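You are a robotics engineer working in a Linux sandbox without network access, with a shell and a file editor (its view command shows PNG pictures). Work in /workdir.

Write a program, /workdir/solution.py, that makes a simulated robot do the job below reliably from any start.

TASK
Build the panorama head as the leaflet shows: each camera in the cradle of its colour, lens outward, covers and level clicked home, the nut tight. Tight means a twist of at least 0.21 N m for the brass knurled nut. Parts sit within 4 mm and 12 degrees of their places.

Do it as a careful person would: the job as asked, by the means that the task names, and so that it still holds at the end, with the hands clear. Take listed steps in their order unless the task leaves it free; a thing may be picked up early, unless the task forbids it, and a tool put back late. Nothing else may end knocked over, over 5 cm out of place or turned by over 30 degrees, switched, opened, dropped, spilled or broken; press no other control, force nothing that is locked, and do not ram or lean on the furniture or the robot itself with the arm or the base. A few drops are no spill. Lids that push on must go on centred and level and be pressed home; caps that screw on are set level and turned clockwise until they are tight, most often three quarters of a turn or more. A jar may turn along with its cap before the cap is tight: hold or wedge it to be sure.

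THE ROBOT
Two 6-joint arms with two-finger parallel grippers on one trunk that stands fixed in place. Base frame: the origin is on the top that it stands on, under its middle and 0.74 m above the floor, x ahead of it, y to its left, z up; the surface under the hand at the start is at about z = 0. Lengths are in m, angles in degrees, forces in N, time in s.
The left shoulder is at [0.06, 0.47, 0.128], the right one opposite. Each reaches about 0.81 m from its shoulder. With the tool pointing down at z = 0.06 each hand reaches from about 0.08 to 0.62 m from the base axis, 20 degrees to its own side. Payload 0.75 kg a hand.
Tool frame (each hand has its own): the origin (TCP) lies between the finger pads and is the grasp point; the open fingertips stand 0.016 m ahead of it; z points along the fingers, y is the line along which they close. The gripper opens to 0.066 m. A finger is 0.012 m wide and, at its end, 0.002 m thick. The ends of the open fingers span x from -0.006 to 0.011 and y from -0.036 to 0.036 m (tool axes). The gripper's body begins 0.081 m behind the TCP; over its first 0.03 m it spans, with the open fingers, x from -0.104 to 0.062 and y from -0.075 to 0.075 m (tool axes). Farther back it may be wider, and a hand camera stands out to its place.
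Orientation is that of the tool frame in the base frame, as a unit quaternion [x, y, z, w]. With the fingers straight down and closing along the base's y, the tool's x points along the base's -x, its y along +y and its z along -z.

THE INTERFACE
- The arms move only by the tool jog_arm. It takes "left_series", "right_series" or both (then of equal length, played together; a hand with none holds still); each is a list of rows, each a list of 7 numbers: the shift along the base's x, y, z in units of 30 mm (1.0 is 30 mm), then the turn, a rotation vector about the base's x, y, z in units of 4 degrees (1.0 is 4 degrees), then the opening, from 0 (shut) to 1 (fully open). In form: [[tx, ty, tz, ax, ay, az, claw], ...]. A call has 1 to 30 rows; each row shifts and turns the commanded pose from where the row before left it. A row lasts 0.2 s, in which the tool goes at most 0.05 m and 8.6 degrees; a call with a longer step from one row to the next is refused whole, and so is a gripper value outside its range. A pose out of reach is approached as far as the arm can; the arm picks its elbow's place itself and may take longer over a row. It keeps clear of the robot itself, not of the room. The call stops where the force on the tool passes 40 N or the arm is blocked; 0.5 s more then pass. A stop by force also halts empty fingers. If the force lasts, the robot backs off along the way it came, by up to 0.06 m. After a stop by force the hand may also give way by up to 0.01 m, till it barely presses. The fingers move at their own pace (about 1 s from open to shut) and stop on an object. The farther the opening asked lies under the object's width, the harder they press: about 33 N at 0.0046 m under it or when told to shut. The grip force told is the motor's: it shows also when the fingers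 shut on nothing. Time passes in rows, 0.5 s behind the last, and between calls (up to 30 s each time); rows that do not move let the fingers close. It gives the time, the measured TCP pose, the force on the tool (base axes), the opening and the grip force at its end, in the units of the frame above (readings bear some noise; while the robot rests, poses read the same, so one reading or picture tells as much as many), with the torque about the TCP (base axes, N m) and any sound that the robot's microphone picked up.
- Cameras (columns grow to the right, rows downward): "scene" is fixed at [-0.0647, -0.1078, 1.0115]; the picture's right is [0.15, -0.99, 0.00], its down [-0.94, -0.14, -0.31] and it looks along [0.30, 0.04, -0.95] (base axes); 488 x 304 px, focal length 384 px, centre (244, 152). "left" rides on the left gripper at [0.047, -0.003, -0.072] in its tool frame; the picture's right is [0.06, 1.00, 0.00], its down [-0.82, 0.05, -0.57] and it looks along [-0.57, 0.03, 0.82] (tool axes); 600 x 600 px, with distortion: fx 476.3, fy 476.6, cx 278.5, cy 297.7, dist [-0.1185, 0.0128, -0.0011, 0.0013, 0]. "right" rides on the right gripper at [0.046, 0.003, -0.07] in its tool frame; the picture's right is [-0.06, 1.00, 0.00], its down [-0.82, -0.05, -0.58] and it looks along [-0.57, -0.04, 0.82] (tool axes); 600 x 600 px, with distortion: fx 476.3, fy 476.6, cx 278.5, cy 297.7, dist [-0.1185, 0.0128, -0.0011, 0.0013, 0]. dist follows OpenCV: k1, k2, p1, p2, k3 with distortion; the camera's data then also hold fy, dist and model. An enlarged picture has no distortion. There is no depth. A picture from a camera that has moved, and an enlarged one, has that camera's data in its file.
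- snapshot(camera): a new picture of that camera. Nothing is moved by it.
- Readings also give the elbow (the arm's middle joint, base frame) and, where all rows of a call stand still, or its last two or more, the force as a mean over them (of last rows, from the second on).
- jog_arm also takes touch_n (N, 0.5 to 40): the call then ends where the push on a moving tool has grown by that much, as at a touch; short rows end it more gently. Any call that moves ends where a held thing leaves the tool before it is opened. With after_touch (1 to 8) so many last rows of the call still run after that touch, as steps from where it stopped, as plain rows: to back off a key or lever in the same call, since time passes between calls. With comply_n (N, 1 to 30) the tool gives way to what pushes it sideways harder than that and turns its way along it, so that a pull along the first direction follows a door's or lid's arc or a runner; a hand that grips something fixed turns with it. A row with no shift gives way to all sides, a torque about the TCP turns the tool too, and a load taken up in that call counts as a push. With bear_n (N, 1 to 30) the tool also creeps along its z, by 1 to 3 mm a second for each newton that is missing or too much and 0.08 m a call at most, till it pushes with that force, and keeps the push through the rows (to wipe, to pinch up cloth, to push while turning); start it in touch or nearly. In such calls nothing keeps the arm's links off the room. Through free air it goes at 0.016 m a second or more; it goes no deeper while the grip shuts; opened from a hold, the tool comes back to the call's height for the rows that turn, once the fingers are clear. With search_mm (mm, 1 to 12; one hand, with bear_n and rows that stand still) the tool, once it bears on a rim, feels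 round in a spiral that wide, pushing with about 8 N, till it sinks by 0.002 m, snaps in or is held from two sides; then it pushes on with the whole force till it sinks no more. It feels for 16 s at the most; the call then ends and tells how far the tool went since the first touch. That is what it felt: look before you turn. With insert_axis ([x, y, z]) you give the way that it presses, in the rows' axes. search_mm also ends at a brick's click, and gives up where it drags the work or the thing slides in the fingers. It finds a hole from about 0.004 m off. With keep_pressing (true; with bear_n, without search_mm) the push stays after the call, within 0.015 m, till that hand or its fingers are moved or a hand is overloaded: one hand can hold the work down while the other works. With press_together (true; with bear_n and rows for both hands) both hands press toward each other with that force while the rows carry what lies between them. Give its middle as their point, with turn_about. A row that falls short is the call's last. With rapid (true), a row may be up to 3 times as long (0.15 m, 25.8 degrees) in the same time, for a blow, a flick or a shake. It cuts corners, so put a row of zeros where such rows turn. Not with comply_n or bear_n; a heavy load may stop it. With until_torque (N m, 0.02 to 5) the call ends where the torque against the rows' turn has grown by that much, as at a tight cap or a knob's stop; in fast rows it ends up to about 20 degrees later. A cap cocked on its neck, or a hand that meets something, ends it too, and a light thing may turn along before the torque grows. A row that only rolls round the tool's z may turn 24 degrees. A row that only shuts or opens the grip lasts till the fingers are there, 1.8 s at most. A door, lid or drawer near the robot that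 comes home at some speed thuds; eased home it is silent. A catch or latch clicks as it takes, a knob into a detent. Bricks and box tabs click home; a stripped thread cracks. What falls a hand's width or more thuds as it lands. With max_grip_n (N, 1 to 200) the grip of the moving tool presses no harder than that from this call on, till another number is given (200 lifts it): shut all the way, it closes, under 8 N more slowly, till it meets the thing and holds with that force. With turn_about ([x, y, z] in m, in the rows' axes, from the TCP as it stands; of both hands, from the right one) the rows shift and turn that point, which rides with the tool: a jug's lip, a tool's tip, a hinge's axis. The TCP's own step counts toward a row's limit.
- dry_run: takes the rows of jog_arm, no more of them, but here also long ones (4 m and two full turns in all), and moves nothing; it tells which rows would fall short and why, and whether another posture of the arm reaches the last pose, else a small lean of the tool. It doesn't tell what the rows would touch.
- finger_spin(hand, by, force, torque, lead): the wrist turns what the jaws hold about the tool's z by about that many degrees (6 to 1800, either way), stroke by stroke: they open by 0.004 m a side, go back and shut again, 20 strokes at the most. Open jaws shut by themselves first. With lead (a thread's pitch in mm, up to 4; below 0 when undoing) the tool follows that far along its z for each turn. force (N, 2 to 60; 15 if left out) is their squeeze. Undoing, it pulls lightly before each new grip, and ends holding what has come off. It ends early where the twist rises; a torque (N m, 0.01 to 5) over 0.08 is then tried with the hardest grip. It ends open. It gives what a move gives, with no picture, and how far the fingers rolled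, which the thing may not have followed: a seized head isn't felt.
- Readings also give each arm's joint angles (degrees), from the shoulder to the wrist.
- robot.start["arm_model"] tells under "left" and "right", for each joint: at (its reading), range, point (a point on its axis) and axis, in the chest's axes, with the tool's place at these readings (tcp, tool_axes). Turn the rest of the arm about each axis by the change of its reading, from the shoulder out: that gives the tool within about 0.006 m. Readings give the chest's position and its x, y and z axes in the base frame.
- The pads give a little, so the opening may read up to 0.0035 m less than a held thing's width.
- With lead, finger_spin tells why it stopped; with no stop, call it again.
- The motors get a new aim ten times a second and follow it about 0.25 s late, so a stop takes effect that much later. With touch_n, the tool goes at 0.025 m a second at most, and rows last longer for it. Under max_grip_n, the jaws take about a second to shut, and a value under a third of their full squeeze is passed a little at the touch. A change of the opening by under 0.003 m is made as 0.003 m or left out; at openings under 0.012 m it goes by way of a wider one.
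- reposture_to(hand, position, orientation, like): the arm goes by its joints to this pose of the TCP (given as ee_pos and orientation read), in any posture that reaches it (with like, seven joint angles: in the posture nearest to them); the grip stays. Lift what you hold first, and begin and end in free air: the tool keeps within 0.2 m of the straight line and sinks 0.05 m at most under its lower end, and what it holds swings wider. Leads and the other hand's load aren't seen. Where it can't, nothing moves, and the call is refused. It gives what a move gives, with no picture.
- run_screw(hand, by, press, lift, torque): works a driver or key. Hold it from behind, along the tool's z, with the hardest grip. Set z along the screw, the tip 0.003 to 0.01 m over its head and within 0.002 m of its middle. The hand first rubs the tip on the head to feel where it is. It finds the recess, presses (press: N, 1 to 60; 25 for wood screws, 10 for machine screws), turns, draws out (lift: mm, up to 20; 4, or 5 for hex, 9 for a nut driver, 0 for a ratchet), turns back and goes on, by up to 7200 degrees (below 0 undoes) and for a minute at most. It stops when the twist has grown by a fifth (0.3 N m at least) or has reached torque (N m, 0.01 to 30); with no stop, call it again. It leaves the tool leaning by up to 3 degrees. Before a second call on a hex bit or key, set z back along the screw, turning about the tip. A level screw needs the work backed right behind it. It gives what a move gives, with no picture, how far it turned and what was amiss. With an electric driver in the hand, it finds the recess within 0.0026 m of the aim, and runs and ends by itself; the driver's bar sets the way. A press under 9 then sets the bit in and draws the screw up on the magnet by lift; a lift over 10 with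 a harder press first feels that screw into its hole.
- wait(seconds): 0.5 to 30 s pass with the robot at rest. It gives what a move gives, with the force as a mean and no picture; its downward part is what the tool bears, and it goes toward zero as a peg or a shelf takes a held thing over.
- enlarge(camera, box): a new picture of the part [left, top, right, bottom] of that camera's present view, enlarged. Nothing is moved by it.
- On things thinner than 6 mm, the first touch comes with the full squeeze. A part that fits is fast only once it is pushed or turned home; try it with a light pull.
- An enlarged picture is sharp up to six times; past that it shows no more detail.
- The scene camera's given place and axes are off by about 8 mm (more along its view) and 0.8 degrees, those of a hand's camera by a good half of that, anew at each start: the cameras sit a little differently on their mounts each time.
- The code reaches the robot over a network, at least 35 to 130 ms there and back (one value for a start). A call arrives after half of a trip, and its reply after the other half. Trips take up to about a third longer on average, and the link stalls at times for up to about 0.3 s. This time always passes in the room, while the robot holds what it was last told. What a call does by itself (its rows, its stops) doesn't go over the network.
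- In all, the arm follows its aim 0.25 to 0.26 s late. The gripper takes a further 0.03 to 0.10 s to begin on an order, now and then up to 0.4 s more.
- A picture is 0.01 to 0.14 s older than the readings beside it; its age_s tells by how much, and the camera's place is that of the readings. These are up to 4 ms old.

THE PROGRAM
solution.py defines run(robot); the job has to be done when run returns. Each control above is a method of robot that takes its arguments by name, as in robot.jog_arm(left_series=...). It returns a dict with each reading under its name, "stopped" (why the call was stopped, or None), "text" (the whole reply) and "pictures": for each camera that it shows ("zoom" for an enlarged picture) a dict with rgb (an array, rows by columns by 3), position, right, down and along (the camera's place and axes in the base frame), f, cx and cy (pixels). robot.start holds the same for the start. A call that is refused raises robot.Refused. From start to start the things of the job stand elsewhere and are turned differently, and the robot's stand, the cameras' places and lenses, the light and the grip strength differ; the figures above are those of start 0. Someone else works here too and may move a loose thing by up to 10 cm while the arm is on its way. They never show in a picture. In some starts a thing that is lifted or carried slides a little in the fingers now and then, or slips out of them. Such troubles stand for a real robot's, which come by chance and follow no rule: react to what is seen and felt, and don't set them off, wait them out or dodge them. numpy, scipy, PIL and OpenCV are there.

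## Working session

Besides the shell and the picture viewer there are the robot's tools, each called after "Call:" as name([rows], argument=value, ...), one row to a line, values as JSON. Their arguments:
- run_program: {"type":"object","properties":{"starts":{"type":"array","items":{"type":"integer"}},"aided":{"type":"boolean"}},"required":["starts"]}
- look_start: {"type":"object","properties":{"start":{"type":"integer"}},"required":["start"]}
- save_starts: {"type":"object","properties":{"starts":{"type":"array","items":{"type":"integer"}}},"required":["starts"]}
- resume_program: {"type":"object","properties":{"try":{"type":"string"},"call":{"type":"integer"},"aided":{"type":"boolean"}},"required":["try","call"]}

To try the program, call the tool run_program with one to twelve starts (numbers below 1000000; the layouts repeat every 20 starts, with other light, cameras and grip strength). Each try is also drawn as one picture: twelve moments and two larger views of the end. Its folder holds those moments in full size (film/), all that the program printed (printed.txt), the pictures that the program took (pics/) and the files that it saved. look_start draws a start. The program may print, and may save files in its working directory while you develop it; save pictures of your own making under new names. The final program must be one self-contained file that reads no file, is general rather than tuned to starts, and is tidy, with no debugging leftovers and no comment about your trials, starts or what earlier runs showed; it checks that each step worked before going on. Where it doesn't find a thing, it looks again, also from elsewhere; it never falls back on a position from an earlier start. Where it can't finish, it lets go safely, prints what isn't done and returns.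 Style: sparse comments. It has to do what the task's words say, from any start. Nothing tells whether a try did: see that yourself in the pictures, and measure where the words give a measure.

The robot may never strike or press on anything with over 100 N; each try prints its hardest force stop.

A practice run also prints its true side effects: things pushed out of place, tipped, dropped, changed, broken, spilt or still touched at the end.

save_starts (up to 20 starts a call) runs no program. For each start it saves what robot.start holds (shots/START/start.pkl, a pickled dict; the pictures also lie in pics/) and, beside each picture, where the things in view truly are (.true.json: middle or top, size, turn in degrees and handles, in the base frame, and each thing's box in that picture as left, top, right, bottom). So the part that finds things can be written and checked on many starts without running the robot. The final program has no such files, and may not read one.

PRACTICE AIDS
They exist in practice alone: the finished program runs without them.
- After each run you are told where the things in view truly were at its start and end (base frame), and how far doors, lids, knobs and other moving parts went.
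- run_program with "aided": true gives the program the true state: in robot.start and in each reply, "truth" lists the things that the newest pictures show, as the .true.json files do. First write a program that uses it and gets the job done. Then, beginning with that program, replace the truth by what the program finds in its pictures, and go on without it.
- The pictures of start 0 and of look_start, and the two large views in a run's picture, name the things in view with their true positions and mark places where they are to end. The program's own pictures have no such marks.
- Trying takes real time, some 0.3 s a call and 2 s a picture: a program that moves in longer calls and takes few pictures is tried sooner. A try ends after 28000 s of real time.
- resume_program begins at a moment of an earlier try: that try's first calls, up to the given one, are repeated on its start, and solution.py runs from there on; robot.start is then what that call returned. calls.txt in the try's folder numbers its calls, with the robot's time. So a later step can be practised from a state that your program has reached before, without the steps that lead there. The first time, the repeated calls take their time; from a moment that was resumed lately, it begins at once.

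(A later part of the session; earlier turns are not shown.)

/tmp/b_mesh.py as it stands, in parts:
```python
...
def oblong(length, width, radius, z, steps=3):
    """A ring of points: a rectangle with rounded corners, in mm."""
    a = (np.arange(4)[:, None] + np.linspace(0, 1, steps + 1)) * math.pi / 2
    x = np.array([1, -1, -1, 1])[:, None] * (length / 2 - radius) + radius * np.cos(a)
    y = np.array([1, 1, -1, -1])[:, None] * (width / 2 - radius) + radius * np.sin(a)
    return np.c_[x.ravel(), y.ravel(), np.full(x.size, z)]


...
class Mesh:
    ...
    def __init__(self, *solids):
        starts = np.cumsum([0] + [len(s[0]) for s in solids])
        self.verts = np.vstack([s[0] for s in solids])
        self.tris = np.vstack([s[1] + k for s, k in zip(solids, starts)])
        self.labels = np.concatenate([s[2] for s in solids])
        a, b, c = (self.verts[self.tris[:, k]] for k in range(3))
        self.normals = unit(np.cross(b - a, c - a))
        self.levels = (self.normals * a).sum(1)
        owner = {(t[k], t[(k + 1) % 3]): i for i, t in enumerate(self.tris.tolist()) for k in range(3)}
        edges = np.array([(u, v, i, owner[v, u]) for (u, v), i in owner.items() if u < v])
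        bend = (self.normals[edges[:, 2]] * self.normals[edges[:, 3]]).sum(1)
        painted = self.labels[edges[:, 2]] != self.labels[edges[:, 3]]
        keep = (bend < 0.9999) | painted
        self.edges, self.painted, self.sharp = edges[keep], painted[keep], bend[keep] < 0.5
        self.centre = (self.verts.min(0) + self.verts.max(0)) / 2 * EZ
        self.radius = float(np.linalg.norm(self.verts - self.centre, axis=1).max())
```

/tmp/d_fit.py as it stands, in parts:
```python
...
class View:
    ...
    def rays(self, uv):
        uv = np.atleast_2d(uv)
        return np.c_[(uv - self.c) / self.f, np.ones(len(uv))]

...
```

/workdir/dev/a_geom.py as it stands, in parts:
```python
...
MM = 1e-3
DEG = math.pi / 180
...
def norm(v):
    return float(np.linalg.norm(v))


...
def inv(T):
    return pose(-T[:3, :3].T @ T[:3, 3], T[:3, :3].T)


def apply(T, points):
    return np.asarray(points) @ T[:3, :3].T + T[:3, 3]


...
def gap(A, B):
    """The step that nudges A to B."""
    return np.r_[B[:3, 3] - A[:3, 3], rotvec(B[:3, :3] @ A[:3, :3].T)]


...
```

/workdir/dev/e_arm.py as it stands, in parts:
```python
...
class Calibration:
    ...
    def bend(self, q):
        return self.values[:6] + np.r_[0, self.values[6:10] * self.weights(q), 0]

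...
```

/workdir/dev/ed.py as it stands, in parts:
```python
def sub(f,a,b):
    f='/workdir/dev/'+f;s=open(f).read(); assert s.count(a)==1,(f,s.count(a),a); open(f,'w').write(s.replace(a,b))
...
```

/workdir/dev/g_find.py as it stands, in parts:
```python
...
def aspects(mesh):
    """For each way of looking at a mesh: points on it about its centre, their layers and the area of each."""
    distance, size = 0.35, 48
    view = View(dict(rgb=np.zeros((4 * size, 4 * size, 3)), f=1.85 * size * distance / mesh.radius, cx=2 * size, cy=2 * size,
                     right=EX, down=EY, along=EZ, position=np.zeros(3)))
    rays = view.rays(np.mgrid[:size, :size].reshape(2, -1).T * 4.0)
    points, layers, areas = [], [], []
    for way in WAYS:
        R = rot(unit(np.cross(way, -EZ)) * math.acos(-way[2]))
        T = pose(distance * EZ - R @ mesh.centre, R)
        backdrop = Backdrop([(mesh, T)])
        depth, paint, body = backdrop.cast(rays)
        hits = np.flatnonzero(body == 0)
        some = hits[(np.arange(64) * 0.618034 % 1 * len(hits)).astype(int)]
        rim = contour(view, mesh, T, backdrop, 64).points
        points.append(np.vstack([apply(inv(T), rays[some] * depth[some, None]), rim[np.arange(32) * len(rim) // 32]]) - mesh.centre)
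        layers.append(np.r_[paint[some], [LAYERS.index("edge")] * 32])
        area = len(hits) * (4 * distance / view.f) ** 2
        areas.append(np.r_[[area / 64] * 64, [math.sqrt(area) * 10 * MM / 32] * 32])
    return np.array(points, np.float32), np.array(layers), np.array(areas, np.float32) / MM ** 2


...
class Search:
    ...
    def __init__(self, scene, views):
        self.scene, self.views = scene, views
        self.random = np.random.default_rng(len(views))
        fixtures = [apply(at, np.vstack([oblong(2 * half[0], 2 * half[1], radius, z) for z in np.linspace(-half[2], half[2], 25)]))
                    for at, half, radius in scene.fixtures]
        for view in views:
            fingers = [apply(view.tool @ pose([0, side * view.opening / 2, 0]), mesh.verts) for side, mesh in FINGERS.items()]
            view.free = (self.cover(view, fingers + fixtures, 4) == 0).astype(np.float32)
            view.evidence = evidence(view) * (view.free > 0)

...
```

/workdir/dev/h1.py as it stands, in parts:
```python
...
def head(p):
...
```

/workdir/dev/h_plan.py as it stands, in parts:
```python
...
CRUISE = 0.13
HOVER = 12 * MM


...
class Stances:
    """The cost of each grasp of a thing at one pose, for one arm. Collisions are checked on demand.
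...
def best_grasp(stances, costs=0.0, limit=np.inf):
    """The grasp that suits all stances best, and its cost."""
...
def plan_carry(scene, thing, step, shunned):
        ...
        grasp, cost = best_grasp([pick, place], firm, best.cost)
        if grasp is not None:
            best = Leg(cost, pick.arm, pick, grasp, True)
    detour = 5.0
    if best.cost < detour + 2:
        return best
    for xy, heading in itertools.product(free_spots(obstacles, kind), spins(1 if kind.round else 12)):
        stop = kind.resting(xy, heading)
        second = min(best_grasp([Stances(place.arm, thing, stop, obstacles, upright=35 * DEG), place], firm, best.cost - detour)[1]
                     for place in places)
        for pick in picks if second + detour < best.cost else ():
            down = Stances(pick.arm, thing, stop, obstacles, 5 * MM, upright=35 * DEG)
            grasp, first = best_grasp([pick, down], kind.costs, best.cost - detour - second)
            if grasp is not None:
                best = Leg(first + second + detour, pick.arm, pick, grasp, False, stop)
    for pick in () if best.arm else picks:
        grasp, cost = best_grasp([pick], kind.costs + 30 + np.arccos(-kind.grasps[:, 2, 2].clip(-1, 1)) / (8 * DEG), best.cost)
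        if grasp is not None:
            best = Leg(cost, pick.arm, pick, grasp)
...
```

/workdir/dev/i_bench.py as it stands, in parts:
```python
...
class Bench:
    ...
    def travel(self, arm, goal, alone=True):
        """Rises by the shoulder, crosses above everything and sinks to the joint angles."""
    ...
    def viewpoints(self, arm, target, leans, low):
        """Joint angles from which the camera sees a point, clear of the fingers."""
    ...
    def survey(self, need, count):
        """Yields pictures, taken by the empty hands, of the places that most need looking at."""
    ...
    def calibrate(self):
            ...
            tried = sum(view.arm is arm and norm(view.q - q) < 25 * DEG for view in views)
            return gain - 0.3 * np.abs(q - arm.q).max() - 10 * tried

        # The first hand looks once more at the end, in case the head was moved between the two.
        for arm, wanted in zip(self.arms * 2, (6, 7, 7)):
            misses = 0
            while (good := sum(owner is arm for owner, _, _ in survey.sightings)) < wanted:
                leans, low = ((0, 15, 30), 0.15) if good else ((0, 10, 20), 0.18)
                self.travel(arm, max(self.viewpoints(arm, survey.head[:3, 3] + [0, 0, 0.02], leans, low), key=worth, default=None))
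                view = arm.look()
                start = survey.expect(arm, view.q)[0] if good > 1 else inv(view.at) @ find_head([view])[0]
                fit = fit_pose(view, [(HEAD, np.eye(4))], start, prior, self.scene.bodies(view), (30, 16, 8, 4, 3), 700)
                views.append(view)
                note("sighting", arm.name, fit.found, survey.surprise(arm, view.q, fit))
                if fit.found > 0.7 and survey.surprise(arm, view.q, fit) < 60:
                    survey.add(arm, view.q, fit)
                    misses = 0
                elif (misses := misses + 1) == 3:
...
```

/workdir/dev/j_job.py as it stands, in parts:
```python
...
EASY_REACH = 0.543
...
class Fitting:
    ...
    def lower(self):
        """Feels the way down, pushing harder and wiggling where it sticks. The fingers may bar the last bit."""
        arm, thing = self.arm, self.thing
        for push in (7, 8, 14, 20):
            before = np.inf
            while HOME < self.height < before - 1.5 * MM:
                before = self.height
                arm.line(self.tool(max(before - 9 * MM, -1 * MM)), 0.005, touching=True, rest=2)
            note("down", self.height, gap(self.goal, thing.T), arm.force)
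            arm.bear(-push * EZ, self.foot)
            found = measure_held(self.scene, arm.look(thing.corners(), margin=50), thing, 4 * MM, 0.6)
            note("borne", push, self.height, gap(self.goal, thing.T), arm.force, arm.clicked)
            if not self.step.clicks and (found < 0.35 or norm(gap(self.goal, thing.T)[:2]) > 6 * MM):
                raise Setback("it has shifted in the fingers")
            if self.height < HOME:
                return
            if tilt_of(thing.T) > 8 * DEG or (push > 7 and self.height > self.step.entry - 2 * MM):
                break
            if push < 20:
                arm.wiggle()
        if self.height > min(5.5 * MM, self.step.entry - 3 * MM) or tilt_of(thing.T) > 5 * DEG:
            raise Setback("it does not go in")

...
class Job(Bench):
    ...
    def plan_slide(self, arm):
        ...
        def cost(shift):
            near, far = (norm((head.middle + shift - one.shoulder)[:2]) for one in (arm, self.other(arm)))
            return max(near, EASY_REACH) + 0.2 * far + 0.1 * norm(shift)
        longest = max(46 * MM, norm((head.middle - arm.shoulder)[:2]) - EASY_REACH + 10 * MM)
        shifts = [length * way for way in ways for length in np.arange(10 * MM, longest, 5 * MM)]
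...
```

```bash
cd /workdir/dev; cat > _a.py <<'E'
from ed import *
f='j_job.py'
sub(f,'if not self.step.clicks and (found < 0.35 or norm(gap(self.goal, thing.T)[:2]) > 6 * MM):','if found < 0.35 and not self.step.clicks:')
sub('h_plan.py','HOVER = 12 * MM\n','')
sub('b_mesh.py','self.edges, self.painted, self.sharp = edges[keep], painted[keep], bend[keep] < 0.5','self.edges, self.painted = edges[keep], painted[keep]')
sub('g_find.py','''        points.append(np.vstack([apply(inv(T), rays[some] * depth[some, None]), rim[np.arange(32) * len(rim) // 32]]) - mesh.centre)
''','''        inside = apply(inv(T), rays[some] * depth[some, None])
        points.append(np.vstack([inside, rim[np.arange(32) * len(rim) // 32]]) - mesh.centre)
''')
sub('g_find.py','''        fixtures = [apply(at, np.vstack([oblong(2 * half[0], 2 * half[1], radius, z) for z in np.linspace(-half[2], half[2], 25)]))
                    for at, half, radius in scene.fixtures]
''','''        fixtures = [apply(at, np.vstack([oblong(2 * x, 2 * y, radius, level) for level in np.linspace(-z, z, 25)]))
                    for at, (x, y, z), radius in scene.fixtures]
''')
sub('h_plan.py','''        second = min(best_grasp([Stances(place.arm, thing, stop, obstacles, upright=35 * DEG), place], firm, best.cost - detour)[1]
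                     for place in places)
''','''        second = min(best_grasp([Stances(place.arm, thing, stop, obstacles, upright=35 * DEG), place],
                                firm, best.cost - detour)[1] for place in places)
''')
sub('i_bench.py','''                self.travel(arm, max(self.viewpoints(arm, survey.head[:3, 3] + [0, 0, 0.02], leans, low), key=worth, default=None))
''','''                options = self.viewpoints(arm, survey.head[:3, 3] + [0, 0, 0.02], leans, low)
                self.travel(arm, max(options, key=worth, default=None))
''')
sub(f,'''            return max(near, EASY_REACH) + 0.2 * far + 0.1 * norm(shift)
''','''            return max(near, EASY_REACH) + 0.2 * far + 0.1 * norm(shift)
''')
E
python _a.py; python final.py; grep -n "fixtures" [a-k]_*.py; grep -n "\.sharp" *.py | head -3
```

```text
2575 lines; long: []
f_scene.py:204:        self.fixtures = [solid((0, 0, 500), (120, 120, 1000), 60)]
f_scene.py:206:        self.fixtures += [solid((*arm.shoulder[:2] / MM, 80), (170, 170, 160), 85) for arm in arms]
f_scene.py:214:        return Obstacles(self.fixtures + [self.leaflet] + self.walls + things)
g_find.py:166:        fixtures = [apply(at, np.vstack([oblong(2 * x, 2 * y, radius, level) for level in np.linspace(-z, z, 25)]))
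g_find.py:167:                    for at, (x, y, z), radius in scene.fixtures]
g_find.py:170:            view.free = (self.cover(view, fingers + fixtures, 4) == 0).astype(np.float32)
_a.py:5:sub('b_mesh.py','self.edges, self.painted, self.sharp = edges[keep], painted[keep], bend[keep] < 0.5','self.edges, self.painted = edges[keep], painted[keep]')
```

```bash
cd /workdir; grep -n '#' solution.py | cut -c1-170; echo; grep -n "open(\|pickle\|truth\|print(\|import " solution.py; sed -n 1,30p solution.py
```

```text
15:# ---------------------------------------------------------------- geometry
106:# -------------------------------------------------------------- kinematics
146:# ------------------------------------------------------------------ meshes
214:# ------------------------------------------------------------------ shapes
293:# --------------------------------------------------------- contour fitting
295:# Log chroma of each paint: red over green, blue over green.
428:    # Black print on a coloured face turns pale at a grazing angle.
525:# -------------------------------------------------------------------- arms
859:# ------------------------------------------------------------------- scene
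862:SPARE = 4  # from this cost on, a pinch will do to move a thing but not to fit it
1169:# --------------------------------------------------------------- searching
1251:PLAIN = 0.72  # the merit at which a find needs no closer look
1564:# ---------------------------------------------------------------- planning
1777:# ------------------------------------------------------ moving and looking
1891:        # The first hand looks once more at the end, in case the head was moved between the two.
1983:# --------------------------------------------------------------------- job
1991:FIRM = 0.34  # N m as read: what the nut needs, the wrist's friction and a margin
2082:        if fit.found < 0.5:  # it may lean in its seat
2387:        if arm.clicked:  # the fingers have nudged it home

2:import functools
3:import itertools
4:import math
5:from dataclasses import dataclass
7:import cv2
8:import numpy as np
2551:                print(f"Setback with {step.name}: {trouble}")
2566:                print(f"Setback in leaving: {trouble}")
2574:    print("Not done: " + ", ".join(undone) if undone else "The panorama head is built.")
"""Builds the panorama head with two arms, guided by the hand cameras."""
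import functools
import itertools
import math
from dataclasses import dataclass

import cv2
import numpy as np

MM = 1e-3
DEG = math.pi / 180
EX, EY, EZ = np.eye(3)


# ---------------------------------------------------------------- geometry

def unit(v):
    v = np.asarray(v, float)
    return v / (np.linalg.norm(v, axis=-1, keepdims=True) + 1e-15)


def norm(v):
    return float(np.linalg.norm(v))


def rot(v):
    return cv2.Rodrigues(np.asarray(v, float))[0]


def rotvec(R):
```

```bash
cd /workdir; cat dev/f_scene.py | grep -v "^\s*note("
```

```text
# ------------------------------------------------------------------- scene

PAD, PAD_END = np.array([[3.5, 0, 11], [3.5, 0, 13]]) * MM
SPARE = 4  # from this cost on, a pinch will do to move a thing but not to fit it
UP, OVER = np.eye(3), rx(math.pi)
SLOPE = 60 * DEG


def solid(centre, size, radius=0.0, R=None):
    """A box with rounded upright edges, given in mm."""
    return pose(np.array(centre) * MM, R), np.array(size) * MM / 2, radius * MM


def easel(foot, yaw=0.0, width=0.9, height=0.5):
    """The leaflet's board as a solid, from the middle of its lower edge."""
    at = pose([*foot, 0], rz(yaw) @ ry(-SLOPE)) @ pose([height / 2, 0, -0.05])
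    return at, np.array([height / 2, width / 2, 0.05]), 0.0


def spins(count):
    return [rz(2 * math.pi * k / count) for k in range(count)]


@dataclass(eq=False)
class Kind:
    """A sort of part. Pinches are (point in mm, closing axis, width in mm, cost), rests are ways to lie,
    and twins are turns about its middle after which it looks much the same."""
    name: str
    mesh: Mesh
    solids: list
    symmetry: list
    pinches: list
    rests: list
    twins: list
    pad: tuple = tuple(PAD)

    def __post_init__(self):
        self.round = len(self.symmetry) > 8
        grasps = []
        for point, axis, width, cost in self.pinches:
            point, spare = np.array(point) * MM, cost >= SPARE
            inward = self.mesh.centre - point
            for angle, flip in itertools.product(np.arange(-180, 180, 15 if spare else 7.5) * DEG, (1, -1)):
                z = rot(axis * angle) @ (-EZ if abs(axis[2]) < 0.5 else EX)
                R = np.array([np.cross(axis * flip, z), axis * flip, z]).T
                if not spare or z @ inward > -4 * MM:
                    grasps.append((pose(point - R @ (PAD_END if spare else self.pad), R), width * MM, cost))
        self.grasps, self.widths, self.costs = map(np.array, zip(*grasps)) if grasps else ((), (), ())

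    def resting(self, xy, R, floor=0.0):
        """The pose, turned as R, with the middle over xy and the lowest point on the floor."""
        middle = R @ self.mesh.centre
        return pose([xy[0] - middle[0], xy[1] - middle[1], floor - (self.mesh.verts @ R[2]).min()], R)


def edge_pinches(size, radius):
    """Spare pinches round the edges and at the middle of each face of a box that stands on the origin."""
    reach = np.array(size) / 2 - [3 + radius / 2, 3 + radius / 2, 3]
    return [(place * reach + [0, 0, size[2] / 2], UP[k], size[k], SPARE + np.abs(place).sum() / 2)
            for place in np.array(list(itertools.product((-1, 0, 1), repeat=3))) for k in range(3) if not place[k]]


def barrel_pinches(diameter, length, heights):
    """Spare pinches across an upright cylinder, and from end to end."""
    return [((0, 0, z), EX, diameter, SPARE) for z in heights] + [((diameter / 4, 0, length / 2), EZ, length, SPARE + 1)]


def camera_kind(colour):
    pinches = [((0, 0, 34), EX, 58, 0), ((0, 0, 24), EX, 58, 1)]
    pinches += [((x, 0, z), EY, 26, 2.5) for x in (-21, 21) for z in (30, 37)]
    return Kind(colour + " camera", CAMERAS[colour], [solid((0, 0, 22), (58, 26, 44), 4), solid((0, -16, 29), (23, 6, 23))],
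                spins(1), pinches + edge_pinches((58, 26, 44), 4),
                [UP, rx(-90 * DEG), rx(72 * DEG), ry(90 * DEG), ry(-90 * DEG), OVER], [OVER, ry(math.pi), rz(math.pi)])


KINDS = {kind.name: kind for kind in [camera_kind(colour) for colour in COLOURS] + [
    Kind("cell", CELL, [solid((0, 0, 17), (32, 11, 34), 2)], spins(2),
         [((0, 0, 32), EX, 32, 0), ((0, 0, 33), EX, 32, 1), ((0, 0, 31.5), EY, 11, 1.5)]
         + [((0, y, z), EX, 32, 1.2) for y in (-3, 3) for z in (20, 30, 32)] + edge_pinches((32, 11, 34), 1),
         [UP, rx(90 * DEG), ry(90 * DEG), OVER], [OVER]),
    Kind("cover", COVER, [solid((0, 0, 6.5), (42, 21, 13), 3)], spins(2),
         [((0, 0, z), axis, width, cost + extra) for z, cost in ((8.5, 0), (10.5, 0.6), (6.5, 1))
          for axis, width, extra in ((EX, 42, 0), (EY, 21, 0.5))] + edge_pinches((42, 21, 13), 3),
         [UP, rx(90 * DEG), ry(90 * DEG)], [OVER]),
    Kind("clamp", CLAMP, [solid((0, 0, 9), (30, 30, 18), 15)]
         + [solid(R @ [38, 0, 3], (50, 22, 6), 4, R) for R in map(rz, np.radians([30, 150, 270]))], spins(3),
         [((0, 0, z), rz(a * DEG) @ EX, 30, cost + abs(a) / 4) for a in (0, -8, 8) for z, cost in ((13.5, 0), (15.5, 0.8))]
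         + [(rz(30 * DEG) @ [reach, 0, 3], rz(30 * DEG) @ EY, 22, SPARE + 1) for reach in (35, 53)], [UP, OVER], []),
    Kind("nut", NUT, [solid((0, 0, 10), (30, 30, 12), 15)], spins(24),
         [((0, 0, 11), EX, 30, 0), ((0, 0, 13), EX, 30, 0.8)] + barrel_pinches(30, 16, (7, 10, 13)),
         [UP, OVER, rx(90 * DEG)], [OVER], (0.3 * MM, 0, PAD[2])),
    Kind("level", LEVEL, [solid((0, 0, 11), (22, 22, 22), 11)], spins(24),
         [((0, 0, 16), EX, 22, 0), ((0, 0, 18), EX, 22, 0.8), ((0, 0, 11), EX, 22, 1)] + barrel_pinches(22, 22, (5, 11, 17)),
         [UP, rx(90 * DEG), OVER], [OVER]),
    Kind("tube", TUBE, [solid((0, 0, 29), (28, 28, 58), 14)], spins(24),
         [((0, 0, 46), EX, 28, 0), ((0, 0, 34), EX, 28, 1)] + barrel_pinches(28, 58, (29, 53)), [UP, rx(90 * DEG)], [OVER])]}
HEAD_KIND = Kind("head", HEAD, [solid((0, 0, 7), (174, 174, 14), 87), solid((0, 0, 52), (15, 15, 105), 7.5),
                                (SOCKET @ pose([0, 0, 3.5 * MM]), np.array([15.5, 15.5, 3.5]) * MM, 6 * MM)]
                 + [(at @ pose([0, 0, 6.5 * MM]), np.array([33.5, 17.5, 6.5]) * MM, 3 * MM) for at in CRADLES.values()],
                 spins(1), [], [UP], [])
TRAY_SOLIDS = ([solid((0, 0, 2), (208, 268, 4))] + [solid((x, 0, 4.5), (5, 268, 9)) for x in (-102, 102)]
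               + [solid((0, y, 4.5), (208, 5, 9)) for y in (-132, 132)])
HOLDER_SOLIDS = [(at @ pose([0, 0, 5 * MM]), np.array([24.3, 13.9, 5]) * MM, 2 * MM) for at in HOLDERS]
TRAY_KINDS = [Kind(name, TRAYS[name], TRAY_SOLIDS + extra, spins(1), [], [UP], [])
              for name, extra in (("camera tray", HOLDER_SOLIDS), ("parts tray", []))]


@dataclass(eq=False)
class Thing:
    """A thing's pose, in the room or, with a parent, on the head or in a hand."""
    kind: Kind
    local: np.ndarray
    parent: object = None
    lead: float = 0.0

    @property
    def T(self):
        return self.local if self.parent is None else self.parent.T @ self.local

    @property
    def middle(self):
        return apply(self.T, self.kind.mesh.centre)

    def put(self, T, parent=None):
        self.parent, self.local = parent, T if parent is None else inv(parent.T) @ T

    def twin(self, R):
        """The local pose after a turn about the middle."""
        return self.local @ pose(self.kind.mesh.centre, R) @ pose(-self.kind.mesh.centre)

    def solids(self, T=None):
        T = self.T if T is None else T
        return [(T @ at, half, radius) for at, half, radius in self.kind.solids]

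    def corners(self, T=None):
        low, high = self.kind.mesh.verts.min(0), self.kind.mesh.verts.max(0)
        return apply(self.T if T is None else T, list(itertools.product(*zip(low, high))))


class Obstacles:
    def __init__(self, solids):
        at, self.half, self.radius = map(np.array, zip(*solids))
        self.centre, self.axes = at[:, :3, 3], at[:, :3, :3]

    def distances(self, points, rows=slice(None)):
        d = np.abs((points - self.centre[rows, None]) @ self.axes[rows]) - self.half[rows, None]
        radius = self.radius[rows, None]
        x, y, z = d[..., 0] + radius, d[..., 1] + radius, d[..., 2]
        flat = np.hypot(np.maximum(x, 0), np.maximum(y, 0)) + np.minimum(np.maximum(x, y), 0) - radius
        return np.hypot(np.maximum(flat, 0), np.maximum(z, 0)) + np.minimum(np.maximum(flat, z), 0)

    def clearance(self, points, padding=0.0):
        """The least distance of the points from the solids and the table."""
        middle = (points.min(0) + points.max(0)) / 2
        near = self.distances(middle[None])[:, 0] < np.linalg.norm(points - middle, axis=1).max() + 0.03
        return float((np.vstack([self.distances(points, near), points[None, :, 2]]) - padding).min())


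def outline(corners, spacing):
    corners = np.array(corners, float)
    return np.vstack([np.linspace(a, b, int(norm(b - a) / spacing) + 2)[:-1]
                      for a, b in zip(corners, np.roll(corners, -1, 0))])


def gripper_points():
    """Points on the shut +y finger and on the hand's body, each with the room it needs."""
    _, base, tip = np.array(finger_mesh(), float)
    finger = np.vstack([outline(tip + (base - tip) * t, 3 + 9 * t) for t in (0, .05, .11, .18, .27, .38, .5, .64, .8, 1)]
                       + [outline(base + [0, 0, dz], 12) for dz in (-12, -24)])
    body = np.vstack([outline([(x0, -y, z), (x1, -y, z), (x1, y, z), (x0, y, z)], 12) for x0, x1, y, z in (
        (-24, 24, 75, -81), (-8, 8, 60, -81), (-30, 30, 75, -105), (40, 62, 12, -76), (24, 64, 12, -95),
        (-95, -60, 30, -104), (-78, -30, 12, -108), (-106, -50, 32, -125), (-104, 35, 32, -150), (-35, 35, 40, -200))])
    return finger * MM, np.clip(0.06 * (16 - finger[:, 2]), 0, 4) * MM, body * MM


FINGER_POINTS, FINGER_PADDING, BODY_POINTS = gripper_points()


def hand_points(opening, body=True):
    finger = FINGER_POINTS + [0, opening / 2, 0]
    points = [finger, finger * [1, -1, 1]] + [BODY_POINTS] * body
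    return np.vstack(points), np.r_[FINGER_PADDING, FINGER_PADDING, [6 * MM] * len(BODY_POINTS) * body]


def hollowness(points, grey):
    """How many pixels speak for a cover's hollow, which is shaded unlike its lip, less those against it."""
    x, y, z = np.abs(points.T) / MM
    under = (z < 0.05) & (x < 15)
    hollow, lip = grey[under & (y < 4.8)] + 3, grey[under & (np.abs(y - 8.2) < 1)] + 3
    if min(len(hollow), len(lip)) < 15:
        return 0.0
    contrast = np.abs(np.log(np.percentile(hollow, [25, 70]) / np.percentile(lip, 40))).max()
    return 0.5 * len(hollow) * np.clip((contrast - 0.28) / 0.16, -1, 1)


class Scene:
    """What is known of the things on the table."""

    def __init__(self, arms):
        self.arms, self.head, self.things, self.trays = arms, None, [], []
        self.leaflet, self.mirages = easel([0.55, 0]), []
        self.fixtures = [solid((0, 0, 500), (120, 120, 1000), 60)]
        self.walls = [solid((0, y, 0), (2000, 200, 2000)) for y in (-740, 740)] + [solid((780, 0, 0), (200, 2000, 2000))]
        self.fixtures += [solid((*arm.shoulder[:2] / MM, 80), (170, 170, 160), 85) for arm in arms]

    def standing(self, without=()):
        return [thing for thing in [self.head] + self.trays + self.things
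                if thing is not None and thing not in without and thing.parent not in self.arms]

    def obstacles(self, without=()):
        things = [part for thing in self.standing(without) for part in thing.solids()]
        return Obstacles(self.fixtures + [self.leaflet] + self.walls + things)

    def bodies(self, view, without=(), around=None):
        """Meshes and their poses in the camera's frame; with around, only those that may overlap that ball."""
        eye = inv(view.at)
        bodies = [(thing.kind.mesh, eye @ thing.T) for thing in [self.head] + self.trays + self.things
                  if thing is not None and thing not in without and thing.parent in (None, self.head, view.arm)]
        bodies += [(mesh, eye @ view.tool @ pose([0, side * view.opening / 2, 0])) for side, mesh in FINGERS.items()]
        if around is None:
            return bodies
        centre, radius = apply(eye, around[0]), around[1]

        def overlaps(mesh, T):
            other = apply(T, mesh.centre)
            apart = math.acos(np.clip(unit(other) @ unit(centre), -1, 1))
            return apart < math.asin(min(1, mesh.radius / norm(other))) + math.asin(min(1, radius / norm(centre)))
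        return [body for body in bodies if overlaps(*body)]

    def fit(self, view, thing, doubt, wide=4 * MM, start=None):
        """Fits a thing, and what is mounted on it, to a picture. Returns its pose in the room and the fit."""
        mounted = [other for other in self.things if other.parent is thing]
        members = [(thing.kind.mesh, np.eye(4))] + [(other.kind.mesh, other.local) for other in mounted]
        eye, middle = inv(view.at), apply(thing.T if start is None else start, thing.kind.mesh.centre)
        frame = turned_by(eye)
        scale = view.f / max(0.05, apply(eye, middle)[2])
        last = max(3.0, 0.8 * MM * scale * bool(mounted))
        reaches = [max(last, min(48.0, wide * scale))]
        while reaches[-1] > last + 1:
            reaches.append(max(last, reaches[-1] / 2))
        fit = fit_pose(view, members, eye @ thing.T, frame @ np.linalg.inv(doubt) @ frame.T,
                       self.bodies(view, mounted + [thing], (middle, thing.kind.mesh.radius + wide)), reaches + [last],
                       600 if thing.kind.mesh.radius > 0.08 else 220, None if start is None else eye @ start)
        T = view.at @ fit.T
        if thing.kind.round:
            T = T @ pose(R=rz(-rotvec(inv(thing.T) @ T)[2]))
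        return T, fit

    def fuse(self, views, thing, doubt, wide):
        """Fits a thing to several pictures in turn; returns the share of its outline that they show."""
        for view in views:
            T, fit = self.fit(view, thing, doubt, wide)
            if fit.found > 0.45:
                thing.put(T, thing.parent)
                frame = turned_by(view.at)
                doubt = np.linalg.inv(np.linalg.inv(doubt) + frame @ fit.information @ frame.T / 2)
        fits = [self.fit(view, thing, spread(0.4 * MM, 0.3 * DEG), 0)[1] for view in views]
        return sum(fit.found * fit.points for fit in fits) / (sum(fit.points for fit in fits) + 5)

    def colouring(self, views, thing):
        """How much colour the pictures show where the thing, as it lies, is coloured, for each of its pixels."""
        mesh, total, count = thing.kind.mesh, 0.0, 1
        for view in views:
            T = inv(view.at) @ thing.T
            corners = view.project(apply(T, mesh.verts))
            uv = np.dstack(np.meshgrid(*np.linspace(corners.min(0), corners.max(0), 56).T))
            others = self.bodies(view, [thing], (thing.middle, mesh.radius))
            rays = view.rays(uv.reshape(-1, 2))
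            depth, paints, body = Backdrop([(mesh, T)] + others).cast(rays)
            own = (body == 0) & view.inside(uv).ravel()
            if own.sum() > 100:
                rgb, paints = view.sample(uv).reshape(-1, 3)[own], paints[own]
                paint = PAINTS[mesh.labels.min()]
                logs, chroma = np.log(rgb + 10), np.array(CHROMA.get(paint, (1, 0)))
                colour = np.clip((logs[:, ::2] - logs[:, 1:2]) @ chroma / (chroma @ chroma), 0, 1.1) - 0.55
                shade = rgb.max(1) / np.percentile(rgb.max(1), 85)
                bore, black = paints == PAINT["bore"], paints == PAINT["black"]
                total += 0.5 * np.clip(3 - 5 * shade[bore], -1, 1).sum()
                if paint in CHROMA:
                    total += colour[(paints < len(CHROMA)) | bore].sum() + 0.8 * np.clip(2 - 5 * shade[black], -1, 1).sum()
                if mesh is COVER:
                    total += hollowness(apply(inv(T), rays[own] * depth[own, None]), rgb.mean(1))
                count += own.sum()
        return total / count

    def untwin(self, views, thing, doubt, wide, margin):
        """Like fuse, but also tries the poses that look much the same. These have to beat the lead won so far."""
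        options = []
        for k, local in enumerate([thing.twin(R) for R in [UP] + thing.kind.twins]):
            thing.local = local
            found = self.fuse(views, thing, doubt, wide)
            merit = found + 8 * self.colouring(views, thing) - 0.15 * (tilt_of(thing.T) > 150 * DEG)
            options.append((merit + (k == 0) * (thing.lead + margin), found, thing.local))
        options.sort(key=lambda option: -option[0])
        merit, found, thing.local = options[0]
        thing.lead = max(0.0, merit - options[min(1, len(options) - 1)][0] - margin)
        return found

    def floors(self, xy):
        """The heights of the flat surfaces that a thing at a point may lie on."""
        for tray in self.trays:
            if (np.abs(apply(inv(tray.T), [*xy, 0])[:2]) < [0.1, 0.13]).all():
                return [TRAY_FLOOR]
        if norm(xy - self.head.T[:2, 3]) > 0.087:
            return [0.0]
        tops = [thing.corners()[:, 2].max() for thing in self.things
                if thing.parent is self.head and norm(xy - thing.middle[:2]) < 0.045]
        return [DECK] + sorted(tops)[-1:]
```

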